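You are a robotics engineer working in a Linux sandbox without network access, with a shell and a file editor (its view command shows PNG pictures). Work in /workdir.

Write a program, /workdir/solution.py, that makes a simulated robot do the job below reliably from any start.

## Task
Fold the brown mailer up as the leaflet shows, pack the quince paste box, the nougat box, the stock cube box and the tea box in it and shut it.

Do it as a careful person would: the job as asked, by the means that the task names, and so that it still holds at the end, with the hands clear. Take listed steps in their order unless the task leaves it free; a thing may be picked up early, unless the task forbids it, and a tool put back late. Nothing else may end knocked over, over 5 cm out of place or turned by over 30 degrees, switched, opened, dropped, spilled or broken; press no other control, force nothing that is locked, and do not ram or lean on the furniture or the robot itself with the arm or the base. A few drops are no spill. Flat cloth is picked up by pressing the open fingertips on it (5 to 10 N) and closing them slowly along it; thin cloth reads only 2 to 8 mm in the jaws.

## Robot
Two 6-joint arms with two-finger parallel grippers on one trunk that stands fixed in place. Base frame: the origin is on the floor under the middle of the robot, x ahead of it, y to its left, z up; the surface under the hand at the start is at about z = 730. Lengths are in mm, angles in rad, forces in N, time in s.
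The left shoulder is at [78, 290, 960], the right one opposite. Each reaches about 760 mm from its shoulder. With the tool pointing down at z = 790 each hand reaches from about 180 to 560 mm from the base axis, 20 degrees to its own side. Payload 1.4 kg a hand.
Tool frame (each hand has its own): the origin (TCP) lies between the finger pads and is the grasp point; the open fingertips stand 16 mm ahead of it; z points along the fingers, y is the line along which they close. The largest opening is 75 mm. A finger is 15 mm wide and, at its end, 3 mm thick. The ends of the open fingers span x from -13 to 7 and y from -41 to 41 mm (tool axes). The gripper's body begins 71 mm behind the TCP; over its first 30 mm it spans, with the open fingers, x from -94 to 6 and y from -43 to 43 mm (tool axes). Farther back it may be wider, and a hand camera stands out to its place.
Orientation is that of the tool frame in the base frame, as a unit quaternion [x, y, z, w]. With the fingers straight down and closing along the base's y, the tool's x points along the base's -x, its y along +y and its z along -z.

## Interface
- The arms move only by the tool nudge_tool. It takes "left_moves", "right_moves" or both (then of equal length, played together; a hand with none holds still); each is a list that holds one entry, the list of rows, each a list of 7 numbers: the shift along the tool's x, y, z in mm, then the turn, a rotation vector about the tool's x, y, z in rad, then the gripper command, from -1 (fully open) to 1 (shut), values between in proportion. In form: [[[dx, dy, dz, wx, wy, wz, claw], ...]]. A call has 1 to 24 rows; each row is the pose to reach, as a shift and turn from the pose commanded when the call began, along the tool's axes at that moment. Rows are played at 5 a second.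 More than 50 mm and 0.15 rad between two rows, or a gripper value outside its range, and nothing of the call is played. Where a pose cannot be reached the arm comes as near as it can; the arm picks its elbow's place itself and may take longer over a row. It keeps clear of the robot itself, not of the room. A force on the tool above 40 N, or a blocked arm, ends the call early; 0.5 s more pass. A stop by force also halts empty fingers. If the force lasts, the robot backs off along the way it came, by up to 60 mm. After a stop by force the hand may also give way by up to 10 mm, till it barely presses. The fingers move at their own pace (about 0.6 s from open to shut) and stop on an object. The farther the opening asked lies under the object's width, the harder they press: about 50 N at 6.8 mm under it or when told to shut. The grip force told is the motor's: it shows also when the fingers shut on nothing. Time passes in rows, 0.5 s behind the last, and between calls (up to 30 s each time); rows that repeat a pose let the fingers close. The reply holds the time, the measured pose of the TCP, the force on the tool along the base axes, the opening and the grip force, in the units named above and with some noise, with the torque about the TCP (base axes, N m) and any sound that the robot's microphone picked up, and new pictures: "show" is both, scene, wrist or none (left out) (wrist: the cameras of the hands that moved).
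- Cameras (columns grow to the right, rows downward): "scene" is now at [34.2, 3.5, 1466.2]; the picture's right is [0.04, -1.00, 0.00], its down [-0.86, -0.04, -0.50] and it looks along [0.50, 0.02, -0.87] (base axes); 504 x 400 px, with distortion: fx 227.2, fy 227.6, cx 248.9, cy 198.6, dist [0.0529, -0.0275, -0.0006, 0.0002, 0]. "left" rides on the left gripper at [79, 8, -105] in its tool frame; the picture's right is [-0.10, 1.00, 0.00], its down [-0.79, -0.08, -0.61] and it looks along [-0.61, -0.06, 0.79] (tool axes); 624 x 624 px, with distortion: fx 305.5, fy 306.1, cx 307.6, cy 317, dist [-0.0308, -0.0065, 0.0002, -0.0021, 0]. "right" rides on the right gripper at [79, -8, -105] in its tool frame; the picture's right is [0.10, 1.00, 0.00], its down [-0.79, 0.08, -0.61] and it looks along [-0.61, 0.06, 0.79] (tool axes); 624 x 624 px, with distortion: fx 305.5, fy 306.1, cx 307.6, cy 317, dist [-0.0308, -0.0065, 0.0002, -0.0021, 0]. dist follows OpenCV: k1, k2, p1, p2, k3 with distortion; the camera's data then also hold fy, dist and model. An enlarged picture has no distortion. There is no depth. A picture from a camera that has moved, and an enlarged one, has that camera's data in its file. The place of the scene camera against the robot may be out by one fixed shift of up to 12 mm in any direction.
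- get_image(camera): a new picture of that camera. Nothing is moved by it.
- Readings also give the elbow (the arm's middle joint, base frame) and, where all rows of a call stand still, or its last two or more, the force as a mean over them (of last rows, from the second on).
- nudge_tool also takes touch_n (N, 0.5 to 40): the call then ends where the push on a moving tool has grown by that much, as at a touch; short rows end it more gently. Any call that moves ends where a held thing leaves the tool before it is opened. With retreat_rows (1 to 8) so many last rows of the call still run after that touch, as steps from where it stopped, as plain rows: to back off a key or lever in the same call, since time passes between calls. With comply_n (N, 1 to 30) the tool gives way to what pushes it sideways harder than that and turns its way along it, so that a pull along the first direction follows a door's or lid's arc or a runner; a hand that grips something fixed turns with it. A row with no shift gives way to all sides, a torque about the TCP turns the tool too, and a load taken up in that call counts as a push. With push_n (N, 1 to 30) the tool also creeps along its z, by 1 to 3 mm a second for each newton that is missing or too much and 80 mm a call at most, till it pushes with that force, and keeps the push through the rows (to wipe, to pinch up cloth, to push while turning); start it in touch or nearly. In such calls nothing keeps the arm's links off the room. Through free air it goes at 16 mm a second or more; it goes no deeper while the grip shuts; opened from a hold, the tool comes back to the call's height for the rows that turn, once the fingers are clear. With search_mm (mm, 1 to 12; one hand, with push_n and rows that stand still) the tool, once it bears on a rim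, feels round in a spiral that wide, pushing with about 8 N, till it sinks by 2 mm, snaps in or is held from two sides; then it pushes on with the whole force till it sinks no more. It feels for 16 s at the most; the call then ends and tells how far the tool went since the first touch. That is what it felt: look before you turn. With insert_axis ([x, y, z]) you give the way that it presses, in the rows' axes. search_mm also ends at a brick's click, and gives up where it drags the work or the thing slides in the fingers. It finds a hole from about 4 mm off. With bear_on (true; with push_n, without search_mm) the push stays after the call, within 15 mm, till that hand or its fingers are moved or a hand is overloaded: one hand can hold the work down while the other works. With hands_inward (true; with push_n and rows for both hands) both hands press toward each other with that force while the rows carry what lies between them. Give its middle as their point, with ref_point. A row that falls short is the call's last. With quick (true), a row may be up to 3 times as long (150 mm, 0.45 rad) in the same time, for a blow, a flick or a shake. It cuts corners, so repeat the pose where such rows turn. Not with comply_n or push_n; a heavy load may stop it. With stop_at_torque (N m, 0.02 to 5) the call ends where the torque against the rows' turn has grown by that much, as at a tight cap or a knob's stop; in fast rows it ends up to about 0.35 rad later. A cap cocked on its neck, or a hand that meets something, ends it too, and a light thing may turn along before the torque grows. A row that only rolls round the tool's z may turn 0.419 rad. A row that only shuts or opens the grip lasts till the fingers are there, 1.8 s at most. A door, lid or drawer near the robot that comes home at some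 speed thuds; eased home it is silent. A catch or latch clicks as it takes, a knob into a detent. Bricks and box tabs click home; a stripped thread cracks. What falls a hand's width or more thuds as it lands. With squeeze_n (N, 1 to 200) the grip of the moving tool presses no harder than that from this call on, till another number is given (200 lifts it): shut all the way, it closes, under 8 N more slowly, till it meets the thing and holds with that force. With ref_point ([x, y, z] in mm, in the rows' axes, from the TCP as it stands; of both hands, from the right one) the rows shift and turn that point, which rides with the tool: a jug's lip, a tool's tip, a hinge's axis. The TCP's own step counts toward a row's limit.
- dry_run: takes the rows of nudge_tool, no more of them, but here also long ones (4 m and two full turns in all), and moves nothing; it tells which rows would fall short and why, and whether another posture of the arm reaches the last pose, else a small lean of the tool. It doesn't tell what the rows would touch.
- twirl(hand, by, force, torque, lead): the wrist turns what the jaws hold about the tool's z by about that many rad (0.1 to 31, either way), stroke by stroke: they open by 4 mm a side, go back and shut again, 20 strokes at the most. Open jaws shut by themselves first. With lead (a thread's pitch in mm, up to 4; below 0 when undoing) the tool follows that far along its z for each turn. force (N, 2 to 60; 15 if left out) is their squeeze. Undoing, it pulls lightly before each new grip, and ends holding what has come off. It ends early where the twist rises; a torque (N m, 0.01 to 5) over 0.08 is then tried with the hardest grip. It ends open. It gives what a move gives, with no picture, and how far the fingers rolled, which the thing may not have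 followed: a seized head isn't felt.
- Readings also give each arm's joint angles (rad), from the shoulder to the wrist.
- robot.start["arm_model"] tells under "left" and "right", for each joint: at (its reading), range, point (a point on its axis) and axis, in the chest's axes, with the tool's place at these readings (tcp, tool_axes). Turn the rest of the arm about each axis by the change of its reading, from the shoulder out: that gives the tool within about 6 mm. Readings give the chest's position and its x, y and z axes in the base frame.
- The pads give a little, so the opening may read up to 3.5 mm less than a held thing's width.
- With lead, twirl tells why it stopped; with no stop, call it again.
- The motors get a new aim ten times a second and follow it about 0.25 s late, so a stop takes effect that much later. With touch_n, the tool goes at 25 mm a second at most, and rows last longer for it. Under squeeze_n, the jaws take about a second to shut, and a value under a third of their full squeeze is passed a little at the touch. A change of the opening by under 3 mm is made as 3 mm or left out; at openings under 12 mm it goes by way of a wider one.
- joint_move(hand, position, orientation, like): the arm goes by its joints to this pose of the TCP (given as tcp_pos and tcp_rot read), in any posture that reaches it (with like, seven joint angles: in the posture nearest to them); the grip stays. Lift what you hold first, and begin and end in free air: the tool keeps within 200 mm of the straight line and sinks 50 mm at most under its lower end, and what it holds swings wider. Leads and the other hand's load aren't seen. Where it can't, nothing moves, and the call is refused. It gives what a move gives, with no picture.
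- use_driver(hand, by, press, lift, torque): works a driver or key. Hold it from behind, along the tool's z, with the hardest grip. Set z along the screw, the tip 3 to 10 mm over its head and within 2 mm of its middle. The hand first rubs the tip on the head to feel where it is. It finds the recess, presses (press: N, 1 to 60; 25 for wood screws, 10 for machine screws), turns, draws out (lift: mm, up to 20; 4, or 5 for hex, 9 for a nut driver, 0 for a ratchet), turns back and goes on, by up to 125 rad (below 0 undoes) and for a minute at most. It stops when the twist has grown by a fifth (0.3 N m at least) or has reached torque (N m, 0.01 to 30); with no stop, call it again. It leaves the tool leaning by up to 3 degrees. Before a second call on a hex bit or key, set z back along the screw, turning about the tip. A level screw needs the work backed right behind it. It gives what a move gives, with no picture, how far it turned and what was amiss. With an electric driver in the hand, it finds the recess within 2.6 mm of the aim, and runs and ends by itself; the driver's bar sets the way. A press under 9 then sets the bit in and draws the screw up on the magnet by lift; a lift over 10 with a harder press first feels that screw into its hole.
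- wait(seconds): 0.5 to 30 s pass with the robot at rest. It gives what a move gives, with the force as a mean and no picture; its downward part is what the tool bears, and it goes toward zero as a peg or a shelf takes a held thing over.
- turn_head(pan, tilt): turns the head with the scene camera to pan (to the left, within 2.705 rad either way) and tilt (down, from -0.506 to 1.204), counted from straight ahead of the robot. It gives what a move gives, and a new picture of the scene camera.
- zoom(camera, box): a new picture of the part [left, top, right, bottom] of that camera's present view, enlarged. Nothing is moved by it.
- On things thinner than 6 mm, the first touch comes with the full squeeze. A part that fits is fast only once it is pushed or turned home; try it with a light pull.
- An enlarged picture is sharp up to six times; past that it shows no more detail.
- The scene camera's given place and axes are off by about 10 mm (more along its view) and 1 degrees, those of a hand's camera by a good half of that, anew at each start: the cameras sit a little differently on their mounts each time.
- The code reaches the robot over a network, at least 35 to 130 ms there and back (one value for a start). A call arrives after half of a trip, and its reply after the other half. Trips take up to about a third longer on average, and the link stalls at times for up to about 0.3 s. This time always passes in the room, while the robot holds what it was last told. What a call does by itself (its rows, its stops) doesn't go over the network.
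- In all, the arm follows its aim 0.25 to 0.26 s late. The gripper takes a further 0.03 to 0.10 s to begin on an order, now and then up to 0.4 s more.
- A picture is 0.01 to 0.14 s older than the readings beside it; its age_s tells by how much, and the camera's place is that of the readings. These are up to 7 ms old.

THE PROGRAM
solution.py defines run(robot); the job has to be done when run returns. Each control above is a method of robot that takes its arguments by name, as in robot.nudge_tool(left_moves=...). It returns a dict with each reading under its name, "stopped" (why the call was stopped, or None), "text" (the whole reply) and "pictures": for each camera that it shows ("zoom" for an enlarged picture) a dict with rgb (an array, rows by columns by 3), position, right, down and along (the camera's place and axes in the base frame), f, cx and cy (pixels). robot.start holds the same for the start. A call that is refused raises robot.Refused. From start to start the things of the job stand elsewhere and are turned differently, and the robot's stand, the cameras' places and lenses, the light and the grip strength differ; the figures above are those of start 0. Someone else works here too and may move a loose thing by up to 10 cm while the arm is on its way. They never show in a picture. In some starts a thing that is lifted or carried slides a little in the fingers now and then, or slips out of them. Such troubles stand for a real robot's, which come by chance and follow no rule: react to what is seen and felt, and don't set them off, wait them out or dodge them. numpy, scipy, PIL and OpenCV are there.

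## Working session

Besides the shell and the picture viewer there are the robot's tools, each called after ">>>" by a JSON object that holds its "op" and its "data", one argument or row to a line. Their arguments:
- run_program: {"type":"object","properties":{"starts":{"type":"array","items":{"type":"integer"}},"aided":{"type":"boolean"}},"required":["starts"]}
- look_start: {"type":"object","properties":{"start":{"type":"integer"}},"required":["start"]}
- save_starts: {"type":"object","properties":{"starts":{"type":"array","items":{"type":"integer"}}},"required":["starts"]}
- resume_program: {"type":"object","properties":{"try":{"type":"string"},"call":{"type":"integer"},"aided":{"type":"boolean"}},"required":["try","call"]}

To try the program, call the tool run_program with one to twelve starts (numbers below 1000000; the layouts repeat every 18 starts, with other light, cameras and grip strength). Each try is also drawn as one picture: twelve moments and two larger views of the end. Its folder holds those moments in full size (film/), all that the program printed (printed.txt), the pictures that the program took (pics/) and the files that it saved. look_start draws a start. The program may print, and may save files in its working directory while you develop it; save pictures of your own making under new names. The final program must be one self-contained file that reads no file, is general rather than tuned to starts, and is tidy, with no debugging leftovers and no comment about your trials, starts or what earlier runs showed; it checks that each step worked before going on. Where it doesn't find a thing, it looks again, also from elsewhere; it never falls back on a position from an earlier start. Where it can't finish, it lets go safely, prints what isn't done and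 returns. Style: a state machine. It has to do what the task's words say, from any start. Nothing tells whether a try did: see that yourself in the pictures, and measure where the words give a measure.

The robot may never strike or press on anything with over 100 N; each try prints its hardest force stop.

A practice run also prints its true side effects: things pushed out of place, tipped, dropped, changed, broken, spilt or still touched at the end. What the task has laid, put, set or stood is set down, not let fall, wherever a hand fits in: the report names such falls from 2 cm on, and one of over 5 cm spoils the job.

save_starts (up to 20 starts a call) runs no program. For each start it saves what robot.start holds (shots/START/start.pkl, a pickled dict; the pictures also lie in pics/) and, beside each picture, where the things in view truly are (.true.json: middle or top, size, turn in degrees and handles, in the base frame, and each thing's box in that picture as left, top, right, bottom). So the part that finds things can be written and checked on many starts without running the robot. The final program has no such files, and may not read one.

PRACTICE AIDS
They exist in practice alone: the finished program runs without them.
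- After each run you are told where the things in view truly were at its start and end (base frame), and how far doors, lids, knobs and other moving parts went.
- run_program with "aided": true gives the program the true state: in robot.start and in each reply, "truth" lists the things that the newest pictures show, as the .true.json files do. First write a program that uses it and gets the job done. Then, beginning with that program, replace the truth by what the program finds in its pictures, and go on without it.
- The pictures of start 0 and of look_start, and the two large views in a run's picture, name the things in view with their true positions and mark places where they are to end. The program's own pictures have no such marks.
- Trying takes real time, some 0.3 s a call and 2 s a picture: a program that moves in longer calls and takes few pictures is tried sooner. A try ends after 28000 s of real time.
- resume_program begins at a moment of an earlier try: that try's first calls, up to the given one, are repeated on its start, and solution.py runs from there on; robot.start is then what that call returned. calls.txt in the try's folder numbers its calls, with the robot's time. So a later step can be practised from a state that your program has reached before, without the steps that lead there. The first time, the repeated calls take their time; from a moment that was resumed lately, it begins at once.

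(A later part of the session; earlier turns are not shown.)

```bash
cd /workdir/dev; cat d_view.py e_blank.py e_room.py f_cal.py f_boxes.py g_job0.py
```

```text
# ---------------------------------------------------------------- pictures

TINTS = {"card": (0.20, 0.305), "quince paste box": (0.54, 0.13), "nougat box": (-0.16, -0.25),
         "stock cube box": (0.25, 1.0), "tea box": (-0.26, 0.32)}   # log red/green, log green/blue against the table


def project(lens, camera, P):
    X = (np.asarray(P, float) - camera[:3, 3]) @ camera[:3, :3]
    z = np.maximum(X[..., 2], 5)
    x, y = X[..., 0] / z, X[..., 1] / z
    if lens.get("dist") is not None:
        k1, k2, p1, p2, k3 = lens["dist"]
        r = np.minimum(x * x + y * y, 2.5)
        g = 1 + r * (k1 + r * (k2 + r * k3))
        x, y = x * g + 2 * p1 * x * y + p2 * (r + 2 * x * x), y * g + p1 * (r + 2 * y * y) + 2 * p2 * x * y
    return np.stack([x * lens["f"] + lens["cx"], y * lens.get("fy", lens["f"]) + lens["cy"]], -1)


def sample(image, xy):
    return map_coordinates(image, [xy[..., 1], xy[..., 0]], order=1, mode="nearest")


class View:
    """A picture with the true pose of its camera."""

    def __init__(self, picture, camera, balls=np.zeros((0, 4))):
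        self.lens = {k: picture[k] for k in ("f", "fy", "cx", "cy", "dist") if k in picture}
        self.rgb, self.camera, self.balls = picture["rgb"], camera, balls
        self.height, self.width = self.rgb.shape[:2]
        smooth = cv2.GaussianBlur(self.rgb.astype("f4"), (0, 0), 0.7)
        self.grey, self.warmth = smooth.mean(2), smooth[..., 0] - smooth[..., 2]
        logs = np.log(smooth + 4)
        self.chroma = logs[..., :2] - logs[..., 1:]
        self.white = None

    def project(self, P, camera=None):
        return project(self.lens, self.camera if camera is None else camera, P)

    def inside(self, xy, border=3):
        x, y = xy[..., 0], xy[..., 1]
        return (x > border) & (x < self.width - 1 - border) & (y > border) & (y < self.height - 1 - border)

    def in_sight(self, P):
        """Which of the points are neither behind an arm nor seen close beside one."""
        eye = self.camera[:3, 3]
        rays, to = P - eye, self.balls[:, :3] - eye
        rays /= np.linalg.norm(rays, axis=1)[:, None]
        return ((to * to).sum(1) - (rays @ to.T) ** 2 > (self.balls[:, 3] + 5) ** 2).all(1)

    def balance(self):
        """The tint of the table: that of the commonest colourless, not too dark pixels."""
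        if self.white is None:
            chroma = self.chroma[::3, ::3][self.grey[::3, ::3] > 0.6 * np.median(self.grey)]
            chroma = chroma[chroma.sum(1) < np.percentile(chroma.sum(1), 8) + 0.25]
            self.white = np.median(chroma, 0)
        return self.white

    def likeness(self, tint):
        """Per pixel, 1 for this tint and 0 for colourless or other tints."""
        tint, chroma = np.array(tint, "f4"), self.chroma - self.balance()
        size = np.linalg.norm(tint)
        along = chroma @ tint / size ** 2
        across = np.abs(chroma[..., 0] * tint[1] - chroma[..., 1] * tint[0]) / size
        return (np.clip((along - 0.35) / 0.3, 0, 1) * np.clip((2.1 - along) / 0.3, 0, 1)
                * np.clip((0.10 + 0.12 * size - across) / 0.05, 0, 1)).astype("f4")

    def from_above(self, image, x, y, z):
        """The image laid on a level plane; rows follow x and columns y."""
        X, Y = np.meshgrid(x, y, indexing="ij")
        xy = self.project(np.stack([X, Y, np.full(X.shape, z)], -1)).astype("f4")
        return cv2.remap(image, xy[..., 0], xy[..., 1], cv2.INTER_LINEAR)


# ---------------------------------------------------------------- the mailer

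HALF = 1.4                                          # half the thickness of the card


def mirror(points, u=1, v=1):
    return [(a * u, b * v) for a, b in points]


def make_panels():
    """name: (parent, point on the crease, crease axis, outline), with u to the right and v toward the lid."""
    ear = [(95, 59.5), (143.5, 59.5), (147.2, 63.2), (147.2, 95.2), (122.3, 109.3), (95, 110.8)]
    wing = [(87.5, 116.5), (95.5, 117.8), (103.3, 121.5), (109.8, 126.8), (119.5, 137.4), (127.5, 149),
            (135.2, 163.6), (135.2, 200.5), (87.5, 216.8)]
    tuck = [(82.5, 223.3), (82.5, 253), (81.2, 260.5), (75.2, 269), (68.4, 273), (60, 274.6)]
    front = [(95, -56.5), (95, -112.9), (10.8, -112.9), (8.8, -106.8), (4, -102.5)]
    outer = [(98.2, 56.5), (104, 57.9), (155.4, 57.9)]
    top = [(155.4, 53.6), (162.2, 53.6)]
    inner = [(162.2, 53.6), (217, 50.6), (217, 40.3), (219.9, 38), (219.9, 20.5), (217, 18.3)]
    panels = {
        "base": (None, None, None, [(-98.2, -56.5), (98.2, -56.5), (98.2, 56.5), (-98.2, 56.5)]),
        "front": ("base", (0, -56.5), (-1, 0), front + mirror(front, -1)[::-1]),
        "back": ("base", (0, 56.5), (1, 0), [(-95, 56.5), (95, 56.5), (95, 113.8), (-95, 113.8)]),
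        "lid": ("back", (0, 113.8), (1, 0), [(-87.5, 113.8), (87.5, 113.8), (87.5, 223.3), (-87.5, 223.3)]),
        "tuck": ("lid", (0, 223.3), (1, 0), tuck + mirror(tuck, -1)[::-1])}
    for hand, side in SIDE.items():
        s = -side
        panels[hand + " front ear"] = ("front", (95 * s, 0), (0, -s), mirror(ear, s, -1))
        panels[hand + " back ear"] = ("back", (95 * s, 0), (0, -s), mirror(ear, s))
        panels[hand + " wing"] = ("lid", (87.1 * s, 0), (0, -s), mirror(wing, s))
        parent = "base"
        for name, half in ((" outer", outer), (" top", top), (" inner", inner)):
            panels[hand + name] = (parent, (half[0][0] * s, 0), (0, -s), mirror(half, s) + mirror(half, s, -1)[::-1])
            parent = hand + name
    return panels


PANELS = make_panels()


def panel_poses(base, angles):
    """For each panel, the transform from the flat blank to the room; angles in degrees."""
    poses = {"base": base}
    for name, (parent, point, axis, _) in PANELS.items():
        if parent:
            fold = hinge(np.r_[point, 0.0], np.r_[axis, 0.0], math.radians(angles.get(name, 0)))
            poses[name] = poses[parent] @ fold
    return poses


def make_edges():
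    """Points along the edges of both faces of all panels: the panel's number, the point and the edge's direction."""
    found = []
    for k, (_, _, _, outline) in enumerate(PANELS.values()):
        for a, b in zip(np.array(outline, float), np.roll(outline, -1, 0)):
            length = np.linalg.norm(b - a)
            t, count = (b - a) / length, int(length / 4) * (length >= 5)
            found += [(k, *a + t * (1.5 + (i + 0.5) / count * (length - 3)), w, *t, 0) for i in range(count) for w in (HALF, -HALF)]
    found = np.array(found)
    return found[:, 0].astype(int), found[:, 1:4], found[:, 4:]


EDGE_PANEL, EDGE_POINT, EDGE_WAY = make_edges()
BLANK_MIDDLE = np.array([0.0, 60.0])


def edge_points(poses, chosen=slice(None), along=0.0):
    T = np.array(list(poses.values()))[EDGE_PANEL[chosen]]
    return np.einsum("nij,nj->ni", T[:, :3, :3], EDGE_POINT[chosen] + along * EDGE_WAY[chosen]) + T[:, :3, 3]


def draw_mailer(view, camera, poses):
    """Where the mailer would show in the picture: a mask of twice the picture's size."""
    mask = np.zeros((2 * view.height, 2 * view.width), "u1")
    for name, T in poses.items():
        outline = np.array(PANELS[name][3], float)
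        faces = [view.project(carry(T, np.c_[outline, np.full(len(outline), w)]), camera) for w in (HALF, -HALF)]
        a, b = [((2 * face + 0.5).clip(-4000, 4000) * 8).round().astype("i4") for face in faces]
        for shape in [a, b, *np.stack([a, b, np.roll(b, 1, 0), np.roll(a, 1, 0)], 1)]:
            cv2.fillPoly(mask, [shape], 1, shift=3)
    return mask


def covered(mask, xy):
    x, y = np.moveaxis((2 * xy + 0.5).round().astype(int), -1, 0)
    return mask[y.clip(0, len(mask) - 1), x.clip(0, mask.shape[1] - 1)] > 0


def expected_rim(view, camera, poses):
    """The edge points that should stand out against the room: their numbers, pixels and outward directions."""
    P = edge_points(poses)
    at = view.project(P, camera)
    t = view.project(edge_points(poses, along=1.0), camera) - at
    n = np.c_[t[:, 1], -t[:, 0]] / (np.linalg.norm(t, axis=1)[:, None] + 1e-9)
    mask = draw_mailer(view, camera, poses)
    n[covered(mask, at + 4 * n)] *= -1
    good = ~np.any([covered(mask, at + d * n) for d in (1.2, 3, 6, 9)], 0) & covered(mask, at - 3 * n)
    twin = np.arange(len(at)) ^ 1
    good &= ~(good[twin] & (((at[twin] - at) * n).sum(1) > 0))
    good &= view.inside(at) & ((P - camera[:3, 3]) @ camera[:3, 2] > 20) & view.in_sight(P)
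    return np.flatnonzero(good), at[good], n[good]


def find_rim(view, camera, poses, reach):
    """Where the mailer's rim shows within reach pixels of its expected place, and how many points were looked for."""
    chosen, at, n = expected_rim(view, camera, poses)
    s = np.arange(-reach - 3, reach + 3.01, 0.5)
    profile = sample(view.warmth, at[:, None] + s[None, :, None] * n[:, None])
    fall, s = profile[:, :-4] - profile[:, 4:], s[2:-2]
    k = np.argmax((fall * (1 - 0.3 * (s / (reach + 2)) ** 2))[:, 4:-4], 1) + 4
    i, around = np.arange(len(at)), np.arange(-4, 5)
    weight = np.clip(fall[i[:, None], k[:, None] + around] - 0.4 * fall[i, k][:, None], 1e-6, None)
    edge = at + (s[k] + (weight * around * 0.5).sum(1) / weight.sum(1))[:, None] * n
    card, beside = sample(view.grey, edge - 3 * n), sample(view.grey, edge + 3 * n)
    good = view.inside(edge) & (fall[i, k] > 0.1 * card + 3) & (beside > 0.55 * card)
    return (chosen[good], edge[good], n[good]), len(chosen)


def rim_misses(view, camera, poses, rim):
    chosen, edge, n = rim
    return ((view.project(edge_points(poses, chosen), camera) - edge) * n).sum(1)


def fit_rim(view, model, spread, reaches):
    """Fits model(x) -> (camera, panel poses) to the rim, x being expected within spread of zero.

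    Gives x, the rim found and its share of the rim looked for."""
    x = np.zeros(len(spread))
    for reach in reaches:
        rim, wanted = find_rim(view, *model(x), reach)
        if len(rim[0]) < 25:
            return x, tuple(part[:0] for part in rim), 0.0
        x = least_squares(lambda x: np.r_[rim_misses(view, *model(x), rim), x / spread * reach / 8], x,
                          loss="cauchy", f_scale=reach / 6, x_scale=spread, max_nfev=12).x
    good = np.abs(rim_misses(view, *model(x), rim)) < 1.2
    return x, tuple(part[good] for part in rim), good.sum() / wanted


def blank_mask(points_per_mm, centre, size, yaw=0.0):
    """The flat blank turned by yaw about a point of it that lies mid-picture; rows follow x."""
    mask = np.zeros((size, size), "u1")
    for _, _, _, outline in PANELS.values():
        xy = (np.array(outline) - centre) @ rot([0, 0, yaw])[:2, :2].T * points_per_mm + size // 2
        cv2.fillPoly(mask, [xy[:, ::-1].round().astype("i4")], 1)
    return mask


def spot_blank(view):
    """The rough pose of the flat blank, searched for over the whole table, and how well it matches."""
    x, y = np.arange(-200, 1100, 5.0), np.arange(-900, 900, 5.0)
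    card = view.from_above(view.likeness(TINTS["card"]), x, y, TABLE + 2 * HALF)
    best = (-1e9,)
    for yaw in np.radians(np.arange(0, 360, 4)):
        mask = blank_mask(0.2, BLANK_MIDDLE, 111, yaw)
        pattern = (2.0 * mask - cv2.dilate(mask, np.ones((11, 11), "u1"))).astype("f4")
        _, score, _, (j, i) = cv2.minMaxLoc(cv2.matchTemplate(card, pattern, cv2.TM_CCORR))
        best = max(best, (score / mask.sum(), x[i + 55], y[j + 55], yaw))
    return flat_pose(*best[1:], TABLE + HALF) @ pose(None, (*-BLANK_MIDDLE, 0)), best[0]


def moved(base, x):
    return base @ flat_pose(*x, 0)


def fit_mailer(view, base, angles, loose=(), reaches=(14, 8, 4, 3)):
    """The exact pose of the mailer near this one, with the angles of the loose panels, and the share of its rim seen."""
    def state(x):
        return moved(base, x[:3]), {**angles, **{name: angles.get(name, 0) + d for name, d in zip(loose, x[3:])}}

    x, _, share = fit_rim(view, lambda x: (view.camera, panel_poses(*state(x))), np.r_[30, 30, 0.2, [10] * len(loose)], reaches)
    return *state(x), share


def spot_mailer(view, base, angles):
    """The rough pose of the partly folded mailer within about 130 mm and 40 degrees of this one."""
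    card = cv2.resize(view.likeness(TINTS["card"]), None, fx=0.25, fy=0.25, interpolation=cv2.INTER_AREA)
    for turns, reach in ((np.arange(-40, 41, 8), 130), (np.arange(-8, 9, 2), 30)):
        middle = edge_points(panel_poses(base, angles)).mean(0)
        scale = (view.project(middle + np.eye(3)[:2]) - view.project(middle)).T / 4      # pixels per mm along x and y
        border, best = int(reach * np.abs(scale).max()) + 1, (-np.inf,)
        padded = cv2.copyMakeBorder(card, *[border] * 4, cv2.BORDER_CONSTANT, value=0)
        for turn in turns:
            turned = hinge(middle, UP, math.radians(turn)) @ base
            mask = draw_mailer(view, view.camera, panel_poses(turned, angles)).astype("f4")
            mask = cv2.resize(mask, card.shape[::-1], interpolation=cv2.INTER_AREA)
            pattern = 2 * mask - cv2.dilate(mask, np.ones((9, 9), "u1"))
            _, score, _, at = cv2.minMaxLoc(cv2.matchTemplate(padded, pattern, cv2.TM_CCORR))
            best = max(best, (score / (mask.sum() + 1), turn, at, turned), key=lambda found: found[0])
        base = shifted(best[3], np.r_[np.linalg.solve(scale, np.subtract(best[2], border)), 0])
    return base


def room_to_panels(balls, poses):
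    """For each panel, its clearance from the balls."""
    rooms = {}
    for name, T in poses.items():
        P, a = carry(inv(T), balls[:, :3]), np.array(PANELS[name][3], float)
        edge, to = np.roll(a, -1, 0) - a, P[:, None, :2] - a
        along = np.clip((to * edge).sum(2) / (edge * edge).sum(1), 0, 1)
        beside = np.linalg.norm(to - along[..., None] * edge, axis=2).min(1)
        turn = edge[:, 0] * to[..., 1] - edge[:, 1] * to[..., 0]
        crossing = ((to[..., 1] >= 0) != (to[..., 1] >= edge[:, 1])) & (turn * edge[:, 1] > 0)
        beside[crossing.sum(1) % 2 == 1] = 0
        rooms[name] = (np.hypot(beside, P[:, 2]) - balls[:, 3]).min() - HALF
    return rooms

# ---------------------------------------------------------------- calibration on the flat blank

ERROR_SPREAD = np.r_[15, 15, 8, np.radians([0.7, 1.2, 1.2]), np.radians([1.5, 1.5, 3, 1.5]),
                     2, 2, 2, np.radians([0.7, 0.7, 2.5]), 5, 5, 9, np.radians([0.5, 0.5, 0.5])]
OPEN_TIPS = np.array([[5.0, -38.8, 16.0], [5.0, 38.8, 16.0]])


def settle_eye(view, base):
    """The scene camera's pose and the blank's that agree with the picture and with the table's height."""
    spread = np.r_[8, 8, 14, np.radians([0.8, 0.8, 0.8]), 60, 60, 0.5]
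    x, _, share = fit_rim(view, lambda x: (view.camera @ twist(x[:6]), panel_poses(moved(base, x[6:]), {})), spread, (16, 10, 6, 4, 3, 3))
    return view.camera @ twist(x[:6]), moved(base, x[6:]), share


def find_tips(arm, views):
    """The pixels of the two open fingertips, which stay dark in all of a hand's pictures."""
    brightest = np.max([v.grey for v in views], 0)
    tips = []
    for guess in project(views[0].lens, arm.mount, OPEN_TIPS):
        x, y = (guess - 25).round().astype(int)
        window = cv2.resize(brightest[y:y + 50, x:x + 50], None, fx=4, fy=4, interpolation=cv2.INTER_CUBIC)
        dark = np.percentile(window, 5)
        _, labels, stats, _ = cv2.connectedComponentsWithStats((window < dark + 0.35 * (np.median(window) - dark)).astype("u1"))
        rows, columns = np.nonzero(labels == 1 + np.argmax(stats[1:, cv2.CC_STAT_AREA]))
        top = rows < rows.min() + 8
        tips.append(np.array([x, y]) + (np.array([columns[top].mean(), rows.min()]) + 0.5) / 4 - 0.5)
    return np.array(tips)


def calibrate(arm, views):
    """Fits the arm's errors to hand pictures of the flat blank; each view has its joints and the blank's pose."""
    tips, used = find_tips(arm, views), []

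    def misses(x):
        arm.set_errors(x)
        parts = [rim_misses(v, arm.tool(v.joints) @ arm.lens, v.poses, v.rim) * 6 / math.sqrt(len(v.rim[0])) for v in used]
        tip_miss = project(views[0].lens, arm.lens, OPEN_TIPS) - tips
        return np.concatenate([*parts, tip_miss.ravel() * 3, x / ERROR_SPREAD])

    spread = np.r_[15, 15, 15, 0.06, 0.06, 0.06]
    for _ in range(2):
        for view in views:
            if view in used:
                continue
            camera = arm.tool(view.joints) @ arm.lens
            reaches = (20, 12, 8, 4, 3) if len(used) > 1 else (50, 35, 25, 15, 8, 4, 3)
            view.rim = fit_rim(view, lambda x: (camera @ twist(x), view.poses), spread, reaches)[1]
            if len(view.rim[0]) > 90:
                used.append(view)
                arm.set_errors(least_squares(misses, arm.errors, x_scale=ERROR_SPREAD, max_nfev=6).x)
    worst = max((np.std(rim_misses(v, arm.tool(v.joints) @ arm.lens, v.poses, v.rim)) for v in used), default=9)
    return len(used), worst



# ---------------------------------------------------------------- the small boxes

BOXES = {"quince paste box": (80, 52, 19), "tea box": (72, 54, 19), "nougat box": (110, 36, 18), "stock cube box": (74, 50, 18)}


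def spot_box(view, name):
    """Roughly where a box of that colour lies, or None."""
    x, y = np.arange(100, 900, 4.0), np.arange(-700, 700, 4.0)
    share = cv2.blur(view.from_above(view.likeness(TINTS[name]), x, y, TABLE + 12), (9, 9))
    _, best, _, (j, i) = cv2.minMaxLoc(share)
    return np.array([x[i], y[j], TABLE]) if best > 0.3 else None


def fit_box(view, name, near):
    """The pose of the middle of the box that lies flat on the level of this point, close to it, or None."""
    length, width, height = BOXES[name]
    x, y, top = near[0] + np.arange(-110, 110.0), near[1] + np.arange(-110, 110.0), near[2] + height
    mask = (view.from_above(view.likeness(TINTS[name]), x, y, top) > 0.5).astype("u1")
    mask = cv2.morphologyEx(cv2.morphologyEx(mask, cv2.MORPH_OPEN, np.ones((3, 3))), cv2.MORPH_CLOSE, np.ones((11, 11)))
    outlines = cv2.findContours(mask, cv2.RETR_EXTERNAL, cv2.CHAIN_APPROX_SIMPLE)[0]
    if not outlines:
        return None
    hull = cv2.convexHull(max(outlines, key=cv2.contourArea))[:, 0, ::-1] + np.array([x[0], y[0]])
    eye = view.camera[:3, 3]
    flank = (eye[:2] - hull.mean(0)) * height / (eye[2] - near[2])       # where the foot shows, from the top
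    best = (np.inf,)
    for yaw in np.radians(np.arange(0, 180, 0.5)):
        R = rot([0, 0, yaw])[:2, :2]
        local, lean = hull @ R, flank @ R
        low, high = local.min(0) - lean.clip(None, 0), local.max(0) - lean.clip(0)
        best = min(best, (np.abs(high - low + 1 - (length, width)).sum() + np.prod(high - low) / 50, yaw, *R @ (low + high) / 2, *high - low + 1))
    _, yaw, cx, cy, *size = best
    if np.abs(np.subtract(size, (length, width))).max() > 7:
        return None
    return flat_pose(cx, cy, yaw, near[2] + height / 2)

def tilted(azimuth, tilt, roll=0.0):
    """Tool leaning from straight down toward the azimuth (degrees), then rolled about its own z."""
    return rot(np.array([sind(azimuth), -cosd(azimuth), 0]) * math.radians(tilt)) @ DOWN @ rot([0, 0, math.radians(roll)])


class Job:
    def __init__(self, robot):
        self.rig = Rig(robot)
        self.base = None

    def park_pose(self, hand):
        return pose(DOWN, (290, 470 * SIDE[hand], 960))

    def park(self, *hands):
        self.rig.play(*[self.rig.track(h).swing(self.park_pose(h), 75) for h in hands or SIDE])

    def survey(self):
        rig = self.rig
        self.park()
        view = rig.look([(150, -650, TABLE), (150, 650, TABLE), (800, -650, TABLE), (800, 650, TABLE)])
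        base, score = spot_blank(view)
        view = rig.look(edge_points(panel_poses(base, {})), 40)
        rig.eye, self.base, share = settle_eye(view, base)
        print('blank', self.base[:3, 3], math.degrees(yaw_of(self.base)), score, share)

    def calibrate(self):
        rig = self.rig
        x, y = carry(self.base, (*BLANK_MIDDLE, 0))[:2]
        x = min(x, 440)
        for hand, s in SIDE.items():
            views = []
            for dx, dy, z, azimuth, tilt, roll in ((-120, 60, 900, 0, 0, 0), (-30, 170, 850, 0, 0, 85), (-70, 190, 810, -90, 50, 0),
                                                   (-160, 40, 820, -20, 45, 70), (-60, -60, 830, -90, 15, -60),
                                                   (-140, 0, 820, 0, 35, -50), (-30, 60, 840, -150, 25, 10),
                                                   (-90, 20, 800, 0, 0, 20)):
                try:
                    track = rig.track(hand).swing(pose(tilted(s * azimuth, tilt, s * roll), (max(x + dx, 310), y + s * dy, z)))
                except Trouble as e:
                    print(e)
                    continue
                balls = [track.arm.balls(q, 75) for q, _, _ in track.rows]
                if min(body_room(b) for b in balls) < 25 or min((b[:, 2] - b[:, 3]).min() for b in balls) < TABLE + 35:
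                    print('skip', dx, dy); continue
                rig.play(track.hold(2), show="wrist")
                views.append(rig.hand_view(hand))
                views[-1].poses = panel_poses(self.base, {})
                keep(views[-1].rgb, hand); print(rig.lag(hand), end='')
            self.park(hand)
            print(hand, calibrate(rig.arms[hand], views), [len(v.rim[0]) for v in views])

    def at(self, u, v, w):
        return carry(self.base, (u, v, w - HALF))

    def way(self, u, v, w):
        return self.base[:3, :3] @ np.array([u, v, w], float)

    def grip(self, R, point, place):
        """The tool pose with orientation R that puts this point of the tool at the place."""
        return pose(R, place - R @ np.array(point, float))

    def room(self, arm, q, opening):
        """Clearance of an arm at these joints from all that is known to stand about."""
        balls, other = arm.balls(q, opening), self.rig.arms[OTHER[arm.hand]]
        return min(body_room(balls), (balls[:, 2] - balls[:, 3]).min() - TABLE - 10,
                   room_between(balls, other.balls(other.q, other.opening)) - 10,
                   *room_to_panels(balls, panel_poses(self.base, self.angles)).values())

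    def reach(self, hand, goal, opening):
        """A track through free air to the pose."""
        arm = self.rig.arms[hand]
        end, miss = arm.solve(goal)
        if miss > 3:
            raise Trouble(f"the {hand} hand cannot reach {goal[:3, 3].round()}")
        wide = max(opening, arm.opening)
        ends = [(q, self.room(arm, q, wide)) for q in (arm.q, end)]

        def lack(path):
            worst = 0.0
            for a, b in zip(path, path[1:]):
                for q in np.linspace(a, b, 2 + int(np.abs(b - a).max() / 0.09))[1:]:
                    need = min(25, *[room - 3 + 25 * np.abs(q - at).max() for at, room in ends])
                    worst = max(worst, need - self.room(arm, q, wide))
                    if worst > best[0]:
                        return worst
            return worst

        def ways_off(q):
            T = arm.tool(q)
            steps = [UP * h + np.array([0, arm.side * y, 0]) - T[:3, 2] * back for h, y, back in
                     ((0, 0, 70), (90, 0, 0), (40, 90, 30), (170, 40, 0), (60, 190, 0))]
            return [[]] + [[arm.solve(shifted(T, d), q)[0]] for d in steps]

        aside = [[]] + [[arm.solve(pose(tilted(0, 25), (x, arm.side * y, z)))[0]] for x, y, z in ((300, 330, 930), (330, 180, 1020))]
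        paths = [[arm.q, *a, *m, *b, end] for a in ways_off(arm.q) for m in aside for b in ways_off(end)]
        best = (np.inf, None)
        for path in sorted(paths, key=lambda p: (np.abs(np.diff(p, axis=0)) * (2, 2, 2, 1, 1, 0.5)).max(1).sum() + 0.05 * len(p)):
            best = min(best, (lack(path), path), key=lambda found: found[0])
            if best[0] == 0:
                break
        if best[0] > 15:
            raise Trouble(f"the {hand} hand finds no free way to {goal[:3, 3].round()}")
        track = self.rig.track(hand)
        for q in best[1][1:]:
            track.swing(q, opening)
        return track
```

```bash
cd /workdir/dev; cat z_dev.py y_roll.py y_side.py y_prop.py y_side2.py y_side3.py y_side4.py
```

```text
# ================================================================ development harness
import pickle, time, os
from PIL import Image
np.set_printoptions(precision=1, suppress=True, linewidth=190)
SHORT = {'front wall':'front','back wall':'back','lid':'lid','tuck flap':'tuck'}
for _h in SIDE:
    SHORT.update({_h+' outer wall':_h+' outer',_h+' wall top':_h+' top',_h+' inner wall':_h+' inner',_h+' lid wing':_h+' wing',_h+' front ear':_h+' front ear',_h+' back ear':_h+' back ear'})
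def abbr(n): return n.replace('left ','L').replace('right ','R').replace('front ear','fe').replace('back ear','be')
class Counted:
    def __init__(s, robot, n=0):
        s.r = robot; s.n = n; s.start = robot.start; s.Refused = robot.Refused; s.ang = {}; s.truth = {}; s.last = robot.start
    def __getattr__(s, name):
        f = getattr(s.r, name)
        def g(**k):
            s.n += 1
            r = f(**k)
            if r.get('truth') and r.get('pictures'): s.last = r
            ex = [l for l in r['text'].split('\n') if not l.startswith(('left_','right_','time','chest','head','left joints','right joints')) and l.strip() and name!='dry_run']
            if ex and name not in ('zoom','get_image'): print('   <%d>'%s.n, ' | '.join(ex)[:300])
            return r
        return g
def truth(reply):
    th = {t['name']: t for t in reply.get('truth', [])}
    return th, {SHORT[n[13:]]: t['now'] for n, t in th.items() if 'now' in t}
def say(rig, tag=''):
    th, ang = truth(rig.robot.last); m = th.get('brown mailer', {})
    print(f'[{rig.robot.n}] {tag}', m.get('centre'), m.get('yaw'), m.get('tilt'), ' '.join(f'{abbr(n)}={a:.0f}' for n, a in sorted(ang.items()) if abs(a) > 1.2 and not any(k in n for k in HIDE)))
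def sketch(view, im, base=None, ang={}, col=(0,255,255)):
    for n, T in panel_poses(base, ang).items():
        P = np.array(PANELS[n][3], float); P = np.c_[P, np.zeros(len(P))]
        cv2.polylines(im, [np.round(view.project(carry(T, P)) * 8).astype('i4')], True, col, 1, cv2.LINE_AA, 3)
SHOTS = []; HIDE = []
def keep(im, tag):
    im = (255 * (im / 255.) ** .75).astype('u1'); cv2.putText(im, tag, (4, 16), 0, .55, (255, 255, 0), 2); SHOTS.append(cv2.resize(im, (int(400*im.shape[1]/im.shape[0]),400), interpolation=cv2.INTER_AREA))
def snap(rig, tag, P, margin=120):
    v = rig.look(np.array(P, float), margin); keep(v.rgb, f'{rig.robot.n} {tag}'); say(rig, tag); return v
def wsnap(rig, hand, tag):
    r = rig.robot.get_image(camera=hand); keep(r['pictures'][hand]['rgb'][60:460,60:564], f'{rig.robot.n} {tag} {hand}'); say(rig, tag)
def sheets(per=12, cols=4):
    for k in range(0, len(SHOTS), per):
        S = [cv2.resize(s, (440, 350), interpolation=cv2.INTER_AREA) for s in SHOTS[k:k + per]]; S += [S[0] * 0] * (-len(S) % cols)
        Image.fromarray(np.vstack([np.hstack(S[i:i + cols]) for i in range(0, len(S), cols)])).save(f'sheet{k // per}.png')
def checkpoint(job, name):
    r = job.rig.robot; job.rig.robot = None; rep = job.rig.reply
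    job.rig.reply = {k: v for k, v in rep.items() if k != 'pictures'}
    def plain(o): return dict(o.__dict__)
    st = dict(job=dict(plain(job), rig=None), rig=dict(plain(job.rig), arms=None), arms={h: plain(a) for h, a in job.rig.arms.items()}, n=r.n)
    pickle.dump(st, open(f'ck_{name}.pkl', 'wb')); job.rig.robot = r; job.rig.reply = rep; print(f'CHECKPOINT {name} call {r.n}')
def restore(cls, robot, path):
    st = pickle.load(open(path, 'rb'))
    def mk(c, d): o = c.__new__(c); o.__dict__.update(d); return o
    job = mk(cls, st['job']); job.rig = mk(Rig, st['rig']); job.rig.arms = {h: mk(Arm, d) for h, d in st['arms'].items()}
    for a in job.rig.arms.values():
        a.force = wrench(a.__dict__.get('force', np.zeros(3))); a.__dict__.setdefault('sent', a.q)
    job.rig.robot = Counted(robot, st['n']); return job
def wzoom(rig, hand, tag, P, half=60):
    arm = rig.arms[hand]; lens = {k: v for k, v in dict(f=305.5, cx=307.6, cy=317).items()}
    c = project(lens, rig.where(hand) @ arm.lens, np.array(P, float))
    r = rig.robot.zoom(camera=hand, box=[int(c[0] - half), int(c[1] - half * .8), int(c[0] + half), int(c[1] + half * .8)])
    keep(r['pictures']['zoom']['rgb'], f'{rig.robot.n} {tag}')
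def tell(job, hand, tag, pic=1, P=((0, 200, 20), (0, -100, 20), (0, 60, 200)), point=(0, 0, 16), margin=60):
    rig = job.rig; B = job.base[:3, :3]
    p = carry(inv(job.base) @ rig.where(hand), point) + [0, 0, HALF]
    print(tag, 'tip', p.round(), 'lag', (rig.lag(hand) @ B).round(), 'F', (np.array(rig.reply[hand + '_contact_force']) @ B).round(), end=' ')
    v = rig.look(np.array([job.at(*p) for p in P]), margin); say(rig)
    if pic: keep(v.rgb, f'{rig.robot.n} {tag}')
    return v
def sync(job, tag, loose=('back', 'lid'), pic=1):
    rig = job.rig; poses = panel_poses(job.base, job.angles)
    view = rig.look(edge_points(poses), 10); t0 = time.time()
    b, a, share = fit_mailer(view, job.base, job.angles, loose)
    print(tag, 'fit', b[:2, 3], '%.1f' % math.degrees(yaw_of(b)), 'moved', (inv(job.base) @ b)[:2, 3], {abbr(k): round(a[k]) for k in loose}, 'share %.2f' % share, end=' '); say(rig)
    job.base = b; job.angles = a
    if pic:
        im = view.rgb.copy(); sketch(view, im, b, a)
        for p in find_rim(view, view.camera, panel_poses(b, a), 3)[0][1]: cv2.circle(im, tuple(p.round().astype(int).tolist()), 1, (255, 0, 0), -1)
        keep(im, f'{rig.robot.n} {tag}')
def pin2(job, hand, u, v, pitch, N, H=0, lean=0.2):
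    rig, at, way = job.rig, job.at, job.way
    R = axes(way(-lean, -cosd(pitch), -sind(pitch)), x=way(1, 0, 0))
    P = lambda w: job.grip(R, (0, 0, 16), at(u, v, w))
    rig.play(rig.track(hand).swing(P(70), 0).line(P(12), step=15).hold(1).line(P(4), step=3).press(way(0, -H, -N)).hold(1))
def hold_front(job, be, al, lean=27, u=0, r=24):
    d = np.array([0, -cosd(al), sind(al)]); P = np.array([u, 56.5 - 113 * cosd(be), HALF + 113 * sind(be)]) + r * d
    R = axes(job.way(*(-d * cosd(lean) - np.array([sind(lean), 0, 0]))), x=job.way(1, 0, 0))
    return job.grip(R, (0, 0, 16), job.at(*P))
def load_front(job, al, fv, fw, M=0, r=24):
    F = np.array([0, fv, fw]); m = np.cross(-r * np.array([0, -cosd(al), sind(al)]), F) + np.array([-M, 0, 0])
    return np.r_[job.way(*F), job.way(*m)]
def roll_rows(job, t, angles):
    for be in angles:
        H = min(10, be / 9, 10 - (be - 110) / 10); V = 2.7
        t.line(hold_front(job, be, min(be, 132)), step=12, force=load_front(job, be, H * cosd(be) + V * sind(be), V * cosd(be) - H * sind(be)))
    return t
def unroll_rows(job, t):
    for be in (130, 120, 110, 100, 90, 80):
        f = (be - 80) / 60; t.line(hold_front(job, be, be), step=12, force=load_front(job, be, f * (8 * cosd(be) + 2 * sind(be)), f * (2 * cosd(be) - 8 * sind(be))))
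    return t
def grip_front(job, al, xs, u, lean=27, r=24, base=None):
    base = job.base if base is None else base
    d = np.array([0, -cosd(al), sind(al)])
    R = axes(-d * cosd(lean) - np.array([xs * sind(lean), 0, 0]), x=np.array([xs, 0., 0]))
    return base @ job.grip(R, (0, 0, 16), np.array([u, -56.5, 0]) + r * d)
def side_tool(s, pitch, yaw):
    """Tool from side s, pitched down, its tail swung toward the front by yaw; camera toward the front."""
    R = axes(np.array([-s * cosd(pitch), 0, -sind(pitch)]), x=np.array([0, -1., 0]))
    return R @ rot([0, -math.radians(yaw), 0])
def ear_pose(job, s, end, wall, e, r=38, h=24, pitch=45, yaw=25, off=6.5):
    a, n = r * cosd(e) + off * sind(e), r * sind(e) - off * cosd(e)
    P = np.array([s * (95 + a), end * (56.5 + h * cosd(wall) - n * sind(wall)), h * sind(wall) + n * cosd(wall)])
    return job.base @ job.grip(side_tool(s, pitch, yaw), (0, 0, 14), P)
def ear_force(job, s, end, wall, e, f):
    return f * job.way(-s * sind(e), -end * cosd(e) * sind(wall), cosd(e) * cosd(wall))
def flap_pose(job, s, to, ti, r, v, pitch, yaw, W=0, off=3.5):
    """Tip of the inner finger on the inner wall, r from its crease; to, ti: angles of outer and inner wall from flat."""
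    tm = (to + ti) / 2
    u = 98.2 + 57.2 * cosd(to) + 6.8 * cosd(tm) + r * cosd(ti) + off * sind(ti)
    w = 57.2 * sind(to) + 6.8 * sind(tm) + r * sind(ti) - off * cosd(ti)
    R = side_tool(s, pitch, yaw); k = -s * np.sign(R[0, 1]) if abs(R[0, 1]) > 0.1 else 1
    return job.base @ job.grip(R, (0, k * (W / 2 + 1.5), 15), np.array([s * u, v, w]))
def hold_load(job, al, N, M, base=None, r=24):
    B = (job.base if base is None else base)[:3, :3]
    F = np.array([0, 0, -N]); m = np.cross(-r * np.array([0, -cosd(al), sind(al)]), F) + np.array([-M, 0, 0])
    return np.r_[B @ F, B @ m]
def bring(job, hand, xs, u, goal, al=90):
    rig = job.rig; up = lambda B: shifted(B, UP * 8)
    t = rig.track(hand).line(grip_front(job, al, xs, u, base=up(job.base)), force=np.zeros(6))
    n = int(max(gap(job.base, goal)[0] / 20, gap(job.base, goal)[1] / 0.08)) + 1
    for i in range(1, n + 1):
        t.line(grip_front(job, al, xs, u, base=up(blend(job.base, goal, i / n))))
    job.base = goal
    rig.play(t.hold(1).line(grip_front(job, al, xs, u), step=4).hold(1))
def fold_ear(job, hand, end, wall, top=152):
    rig = job.rig; s = -SIDE[hand]
    yaw = lambda e: np.interp(e, (0, 150), (0, 35 if end > 0 else 15))
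    P = lambda e, **k: ear_pose(job, s, end, wall, e, pitch=44, yaw=yaw(e), **k)
    A = P(0, off=24)
    t = job.reach(hand, shifted(A, job.way(s * 55, 0, 55)), 0).line(A, step=15)
    for e in np.arange(0, top + 1, top / 10):
        t.line(P(e), force=ear_force(job, s, end, wall, e, 2.2 * min(1, e / 20)))
    rig.play(t.hold(1)); tell(job, hand, f'ear{end}', 1, BOX)
    t = rig.track(hand)
    for e in (135, 115, 95, 75, 55):
        t.line(P(e), force=ear_force(job, s, end, wall, e, max(0, (e - 85) / 35)))
    rig.play(t.line(shifted(P(55), job.way(s * 55, 0, 55)))); tell(job, hand, 'out', 0, BOX)
    job.angles[hand + (' back ear' if end > 0 else ' front ear')] = 76
BOX = ((-150, -60, 0), (100, -60, 0), (100, 60, 0), (-150, 60, 0), (-100, 0, 100))
def flap_force(job, s, ti, f):
    return f * job.way(-s * sind(ti), 0, cosd(ti))
def straddle(job, s, w, v=-5, u=95.5, yaw=27):
    return job.base @ job.grip(side_tool(s, 90, yaw), (0, 0, 16), np.array([s * u, v, w]))
def raise_side(job, hand, xs, ug):
    rig = job.rig; s = -SIDE[hand]; holder = OTHER[hand]
    P = lambda to, ti, r=40, W=0: flap_pose(job, s, to, ti, r, -12, np.clip(ti - 40, 35, 90), np.interp(ti, (0, 120), (10, 27)), W)
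    A = shifted(P(0, 0), UP * 12)
    rig.play(job.reach(hand, shifted(A, job.way(s * 45, 0, 30)), 0).line(shifted(A, job.way(s * 40, 0, 0)), step=15),
             rig.track(holder).line(grip_front(job, 90, xs, ug, base=shifted(job.base, UP * 32)), force=np.zeros(6), step=10))
    rig.play(rig.track(hand).line(A, step=12).hold(1)); tell(job, hand, 'under', 1, BOX)
    rig.play(rig.track(hand).line(P(20, 26), step=8), rig.track(holder).line(grip_front(job, 93, xs, ug), step=8).press(hold_load(job, 90, 13, 400)).hold(1)); tell(job, hand, 'down', 0, BOX)
    for goal in (50, 70, 90):
        t = rig.track(hand)
        for to in np.arange(goal - 20, goal + 1, 5): t.line(P(to, to + 20), force=flap_force(job, s, to + 20, 1.9))
        rig.play(t.hold(1)); tell(job, hand, f'outer{goal}', goal != 70, BOX)
    for ti, W in ((125, 0), (140, 10), (160, 40), (180, 75), (200, 75), (220, 75)):
        rig.play(rig.track(hand).line(P(90, ti, 40, W), opening=W, step=8, force=flap_force(job, s, ti, 4.5)).hold(1)); tell(job, hand, f'inner{ti}', ti in (140, 180, 220), BOX)
def prop_ear(job, hand, top=-140, al=60):
    rig = job.rig; s = -SIDE[hand]; holder = OTHER[hand]
    rig.play(rig.track(holder).line(grip_front(job, al, 1, 0), force=hold_load(job, al, 10, 0)).hold(1))
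    def P(e, off=-6.5):
        a, n = 44 * cosd(e) + off * sind(e), 44 * sind(e) - off * cosd(e)
        at = np.array([s * (95 + a), 60 - n, np.interp(-e, (10, 60), (7.5, 14))])
        return job.base @ job.grip(side_tool(s, 37, np.interp(-e, (60, 140), (0, -25))), (0, 0, 14), at)
    push = lambda e, f: -f * job.way(-s * sind(e), -cosd(e), 0)
    A = P(0, -20)
    t = job.reach(hand, shifted(A, job.way(s * 35, 0, 45)), 0).line(A, step=15)
    for e in np.linspace(0, top, 11):
        t.line(P(e), force=push(e, 1.8 * min(1, -e / 20)))
    rig.play(t.hold(1)); tell(job, hand, f'prop', 1, BOX2)
    t = rig.track(hand)
    for e in (-120, -100, -80, -60, -45):
        t.line(P(e), force=push(e, max(0, (-e - 65) / 35)))
    rig.play(t.line(shifted(P(-45), job.way(s * 35, 0, 45)))); tell(job, hand, 'out', 1, BOX2)
    job.angles[hand + ' back ear'] = -60
BOX2 = ((150, -60, 0), (-100, -60, 0), (-100, 60, 0), (150, 120, 0), (100, 60, 100))
def holder_to(job, al, N=0, M=0, lift=0, tilt=0, step=8):
    hand, xs, u = job.hold
    B = shifted(job.base, UP * lift) @ hinge(np.array([0, 56.5, 0]), np.array([-1., 0, 0]), math.radians(tilt))
    return job.rig.track(hand).line(grip_front(job, al, xs, u, base=B), force=hold_load(job, al, N, M), step=step)
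def regrip(job, hand, xs, u, N=4):
    rig = job.rig; al = job.angles['front']
    rig.play(job.reach(hand, grip_front(job, al, xs, u, r=85), 40).line(grip_front(job, al, xs, u), step=12).hold(1).hold(4, 0))
    assert rig.reply[hand + '_gripper_width'] > 1; job.angles['front'] = 90; job.hold = (hand, xs, u)
    rig.play(holder_to(job, 90, N, 100))
def resync(job, tag, **k):
    sync(job, tag, **k); hand, xs, u = job.hold
    job.hold = (hand, xs, carry(inv(job.base) @ job.rig.where(hand), (0, 0, 16))[0])
def fold_ear(job, hand, end, wall, top=152):
    rig = job.rig; s = -SIDE[hand]
    yaw = lambda e: np.interp(e, (0, 150), (0, 35) if end > 0 else (10, 25))
    pitch = lambda e: 44 if end > 0 else np.interp(e, (0, 90), (50, 70))
    P = lambda e, **k: ear_pose(job, s, end, wall, e, pitch=pitch(e), yaw=yaw(e), **k)
    A = P(0, off=24)
    t = job.reach(hand, shifted(A, job.way(s * 55, 0, 55)), 0).line(A, step=15)
    for e in np.arange(0, top + 1, top / 10):
        t.line(P(e), force=ear_force(job, s, end, wall, e, 1.8 * min(1, e / 20)))
    rig.play(t.hold(1)); tell(job, hand, f'ear{end}', 1, BOX)
    t = rig.track(hand)
    for e in (135, 115, 95, 75, 60):
        t.line(P(e), force=ear_force(job, s, end, wall, e, max(0, (e - 85) / 40)))
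    rig.play(t.line(shifted(P(60), job.way(s * 55, 0, 55)))); tell(job, hand, 'out', 0, BOX)
    job.angles[hand + (' back ear' if end > 0 else ' front ear')] = 80
def raise_side(job, hand):
    rig = job.rig; s = -SIDE[hand]
    P = lambda to, ti, r=40, W=0: flap_pose(job, s, to, ti, r, -12, np.clip(ti - 40, 35, 90), np.interp(ti, (0, 120), (10, 27)), W)
    A = shifted(P(0, 0), UP * 12)
    rig.play(job.reach(hand, shifted(A, job.way(s * 45, 0, 30)), 0).line(shifted(A, job.way(s * 40, 0, 0)), step=15), holder_to(job, 85, lift=32))
    rig.play(rig.track(hand).line(A, step=12).hold(1)); tell(job, hand, 'under', 0, BOX)
    rig.play(rig.track(hand).line(P(20, 26), step=8), holder_to(job, 82).press(hold_load(job, 82, 13, 80)).hold(1)); tell(job, hand, 'down', 0, BOX)
    t = rig.track(hand)
    for to in np.arange(25, 91, 5): t.line(P(to, to + min(20, to - 19)), force=flap_force(job, s, to + 20, 1.7))
    rig.play(t.hold(1)); tell(job, hand, f'outer', 1, BOX)
    rig.play(holder_to(job, 93, 13, 400).hold(1)); tell(job, hand, f'braced', 0, BOX)
    for ti, W in ((125, 0), (140, 10), (160, 40), (180, 75), (200, 75), (220, 75)):
        rig.play(rig.track(hand).line(P(90, ti, 40, W), opening=W, step=8, force=flap_force(job, s, ti, 3)).hold(1))
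        if ti in (160, 220): tell(job, hand, f'inner{ti}', 0, BOX)
    for W, w in ((55, 20), (35, 15), (20, 14), (12, 14), (7, 14)):
        rig.play(rig.track(hand).line(straddle(job, s, w, -12), opening=W, force=(0, 0, -2 * (W > 30)), step=4).hold(1))
        if W in (20, 7): tell(job, hand, f'W{W}', 0, BOX); print(rig.reply[hand + '_gripper_width'], rig.reply[hand + '_finger_force'])
def brace_pose(job, xs, u, W, al=87, inner=-14, w=HALF):
    """Inner fingertip on the base at v = inner; the outer finger W from it, outside the front wall."""
    d = np.array([0, -cosd(al), sind(al)]); R = axes(-d * cosd(27) - np.array([xs * sind(27), 0, 0]), x=np.array([xs, 0., 0]))
    k = np.sign(R[1, 1])
    return job.base @ job.grip(R, (3, k * W / 2, 16), np.array([u, inner, w]))
def side_pose(job, s, to, ti, r=40, W=0, v=-12):
    return flap_pose(job, s, to, ti, r, v, np.clip(ti - 40, 35, 90), np.interp(ti, (0, 120), (10, 27)), W)
def pre_raise(job, hand):
    rig = job.rig; s = -SIDE[hand]; P = lambda *a, **k: side_pose(job, s, *a, **k)
    A = shifted(P(0, 0), UP * 12)
    rig.play(job.reach(hand, shifted(A, job.way(s * 45, 0, 30)), 0).line(shifted(A, job.way(s * 40, 0, 0)), step=15), holder_to(job, 85, lift=32))
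    rig.play(rig.track(hand).line(A, step=12).hold(1))
    rig.play(rig.track(hand).line(P(20, 26), step=8), holder_to(job, 82).press(hold_load(job, 82, 13, 80)).hold(1))
    t = rig.track(hand)
    for to in np.arange(25, 91, 5): t.line(P(to, to + min(20, to - 19)), force=flap_force(job, s, to + 20, 1.7))
    for to in (75, 60, 45, 35): t.line(P(to, to + 5), force=flap_force(job, s, to, max(0, (to - 50) / 30)))
    rig.play(t.hold(1)); tell(job, hand, f'pre', 1, BOX)
def to_brace(job, N=12):
    rig = job.rig; hand, xs, u = job.hold
    rig.play(holder_to(job, 64).hold(3, 75).line(brace_pose(job, xs, u, 75, 80, w=14), step=10).line(brace_pose(job, xs, u, 75, 83), step=4).press((0, 0, -N)).hold(1)); tell(job, hand, 'pinned', 1, BOX)
    t = rig.track(hand)
    for W in (68, 61, 54, 49, 45): t.line(brace_pose(job, xs, u, W, np.interp(W, (45, 75), (87, 83))), opening=W)
    rig.play(t.hold(2)); tell(job, hand, 'braced', 1, BOX)
def roll_side(job, hand):
    rig = job.rig; s = -SIDE[hand]; P = lambda *a, **k: side_pose(job, s, *a, **k)
    t = rig.track(hand)
    for to in np.arange(45, 91, 5): t.line(P(to, to + 12), force=flap_force(job, s, to + 12, np.interp(to, (45, 90), (0, 1.7))))
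    rig.play(t.hold(1)); tell(job, hand, f'outer', 0, BOX)
    for ti, W in ((125, 0), (140, 10), (160, 40), (180, 75), (200, 75), (220, 75)):
        rig.play(rig.track(hand).line(P(90, ti, 40, W), opening=W, step=8, force=flap_force(job, s, ti, 3)).hold(1))
        if ti in (160, 180, 220): tell(job, hand, f'inner{ti}', 0, BOX)
    for W, w in ((55, 20), (35, 15), (20, 14), (12, 14), (7, 14)):
        rig.play(rig.track(hand).line(straddle(job, s, w, -12), opening=W, force=(0, 0, -2 * (W > 30)), step=4).hold(1))
        if W in (20, 12, 7): tell(job, hand, f'W{W}', W == 7, BOX); print(rig.reply[hand + '_gripper_width'], rig.reply[hand + '_finger_force'])
def raise_outer(job, hand, r=27, al=82):
    rig = job.rig; s = -SIDE[hand]; P = lambda *a, **k: side_pose(job, s, *a, **k)
    A = shifted(P(0, 0, r), UP * 12)
    rig.play(job.reach(hand, shifted(A, job.way(s * 55, 0, 30)), 0).line(shifted(A, job.way(s * 50, 0, 0)), step=15), holder_to(job, al + 3, lift=36 if al < 85 else 22))
    rig.play(rig.track(hand).line(A, step=12).hold(1))
    rig.play(rig.track(hand).line(P(20, 26, r), step=8), holder_to(job, al).press(hold_load(job, al, 13, 80)).hold(1))
    t = rig.track(hand)
    for to in np.arange(25, 91, 5): t.line(P(to, to + min(14, to - 19), r), force=flap_force(job, s, to + 20, 1.9))
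    rig.play(t.hold(1)); tell(job, hand, f'outer', 0, BOX)
def fork(job, s, w, W, v=-12, outer=100.5):
    return straddle(job, s, w, v, outer - W / 2)
def roll_inner(job, hand, r=27):
    rig = job.rig; s = -SIDE[hand]; P = lambda *a, **k: side_pose(job, s, *a, **k)
    for ti, W in ((120, 0), (135, 10), (150, 30), (165, 45), (180, 45), (195, 42)):
        rig.play(rig.track(hand).line(P(90, ti, r, W), opening=W, step=8, force=flap_force(job, s, ti, 5)).hold(1))
        if ti > 130: tell(job, hand, f'inner{ti}', ti == 180, BOX)
    for W, w, N in ((38, 42, 7), (35, 32, 7), (31, 22, 6), (22, 16, 5), (14, 12, 5), (7, 10, 4)):
        rig.play(rig.track(hand).line(fork(job, s, w, W, outer=100.5 if W > 10 else 99), opening=W, force=(0, 0, -N), step=4).hold(1))
        tell(job, hand, f'W{W}', W in (31, 7), BOX); print(rig.reply[hand + '_gripper_width'], rig.reply[hand + '_finger_force'])
def roll_inner(job, hand, r=30):
    rig = job.rig; s = -SIDE[hand]; P = lambda *a, **k: side_pose(job, s, *a, **k)
    for ti, W in ((120, 0), (135, 10), (150, 30), (165, 45), (180, 45)):
        rig.play(rig.track(hand).line(P(90, ti, r, W), opening=W, step=8, force=flap_force(job, s, ti, 5)).hold(1))
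        if ti > 160: tell(job, hand, f'inner{ti}', 0, BOX)
    rig.play(holder_to(job, 85, 13, 250).hold(1)); tell(job, hand, f'eased', 0, BOX)
    for W, w, N in ((42, 52, 8), (40, 44, 6), (36, 34, 4), (31, 24, 3), (22, 18, 2)):
        rig.play(rig.track(hand).line(fork(job, s, w, W), opening=W, force=(0, 0, -N), step=4).hold(1))
        tell(job, hand, f'W{W}', W in (31, 7), BOX)
    checkpoint(job, 'w22')
    for W, w, N in ((16, 16, 2), (13, 14, 2), (10, 13, 2), (7, 13, 2)):
        rig.play(rig.track(hand).line(fork(job, s, w, W, outer=100), opening=W, force=(0, 0, -N), step=4).hold(4))
        tell(job, hand, f'W{W}', W in (31, 7), BOX); print(rig.reply[hand + '_gripper_width'], rig.reply[hand + '_finger_force'])
def soft(rig, make):
    for k in range(3):
        try:
            return rig.play(*make())
        except Trouble as e:
            if 'held thing' not in str(e): raise
def roll_inner(job, hand, r=30):
    rig = job.rig; s = -SIDE[hand]; P = lambda *a, **k: side_pose(job, s, *a, **k)
    t = rig.track(hand)
    for ti, W in ((120, 0), (135, 10), (150, 30), (165, 45), (180, 45)):
        t.line(P(90, ti, r, W), opening=W, step=6, force=flap_force(job, s, ti, 5))
    rig.play(t.hold(1)); tell(job, hand, f'inner{ti}', 0, BOX)
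    for W, w, N in ((42, 52, 8), (40, 44, 6), (36, 34, 4), (31, 24, 3), (22, 18, 2), (14, 15, 2), (10, 13, 2), (7, 13, 2)):
        soft(rig, lambda: [rig.track(hand).line(fork(job, s, w, W), opening=W, force=(0, 0, -N), step=4).hold(1 if W > 20 else 3)])
        if W < 40: tell(job, hand, f'W{W}', W in (7,), BOX)
def fold_ear(job, hand, end, wall, first=0, top=152):
    rig = job.rig; s = -SIDE[hand]
    yaw = lambda e: np.interp(e, (-60, 0, 150), (2, 2, 35) if end > 0 else (10, 10, 25))
    pitch = lambda e: np.interp(e, (-60, 0), (40, 44)) if end > 0 else np.interp(e, (0, 90), (50, 70))
    P = lambda e, **k: ear_pose(job, s, end, wall, e, r=np.interp(e, (-30, 20), (44, 38)), pitch=pitch(e), yaw=yaw(e), **k)
    A = P(first, off=24)
    t = job.reach(hand, shifted(A, job.way(s * 55, 0, 55)), 0).line(A, step=15)
    for e in np.linspace(first, top, int((top - first) / 15) + 1):
        t.line(P(e), force=ear_force(job, s, end, wall, e, 1.8 * min(1, (e - first) / 20)))
    rig.play(t.hold(1)); tell(job, hand, f'ear{end}', 1, BOX)
    t = rig.track(hand)
    for e in (135, 115, 95, 75, 60):
        t.line(P(e), force=ear_force(job, s, end, wall, e, max(0, (e - 85) / 40)))
    rig.play(t.line(shifted(P(60), job.way(s * 55, 0, 55)))); tell(job, hand, 'out', 0, BOX)
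    job.angles[hand + (' back ear' if end > 0 else ' front ear')] = 80
def refind(job, tag, **k):
    v = job.rig.look(edge_points(panel_poses(job.base, job.angles)), 100); t0 = time.time()
    job.base = spot_mailer(v, job.base, job.angles); print('spot', job.base[:2, 3], math.degrees(yaw_of(job.base)), time.time() - t0); sync(job, tag, **k)
def away(job, hand):
    job.rig.play(job.reach(hand, job.park_pose(hand), 75))
```

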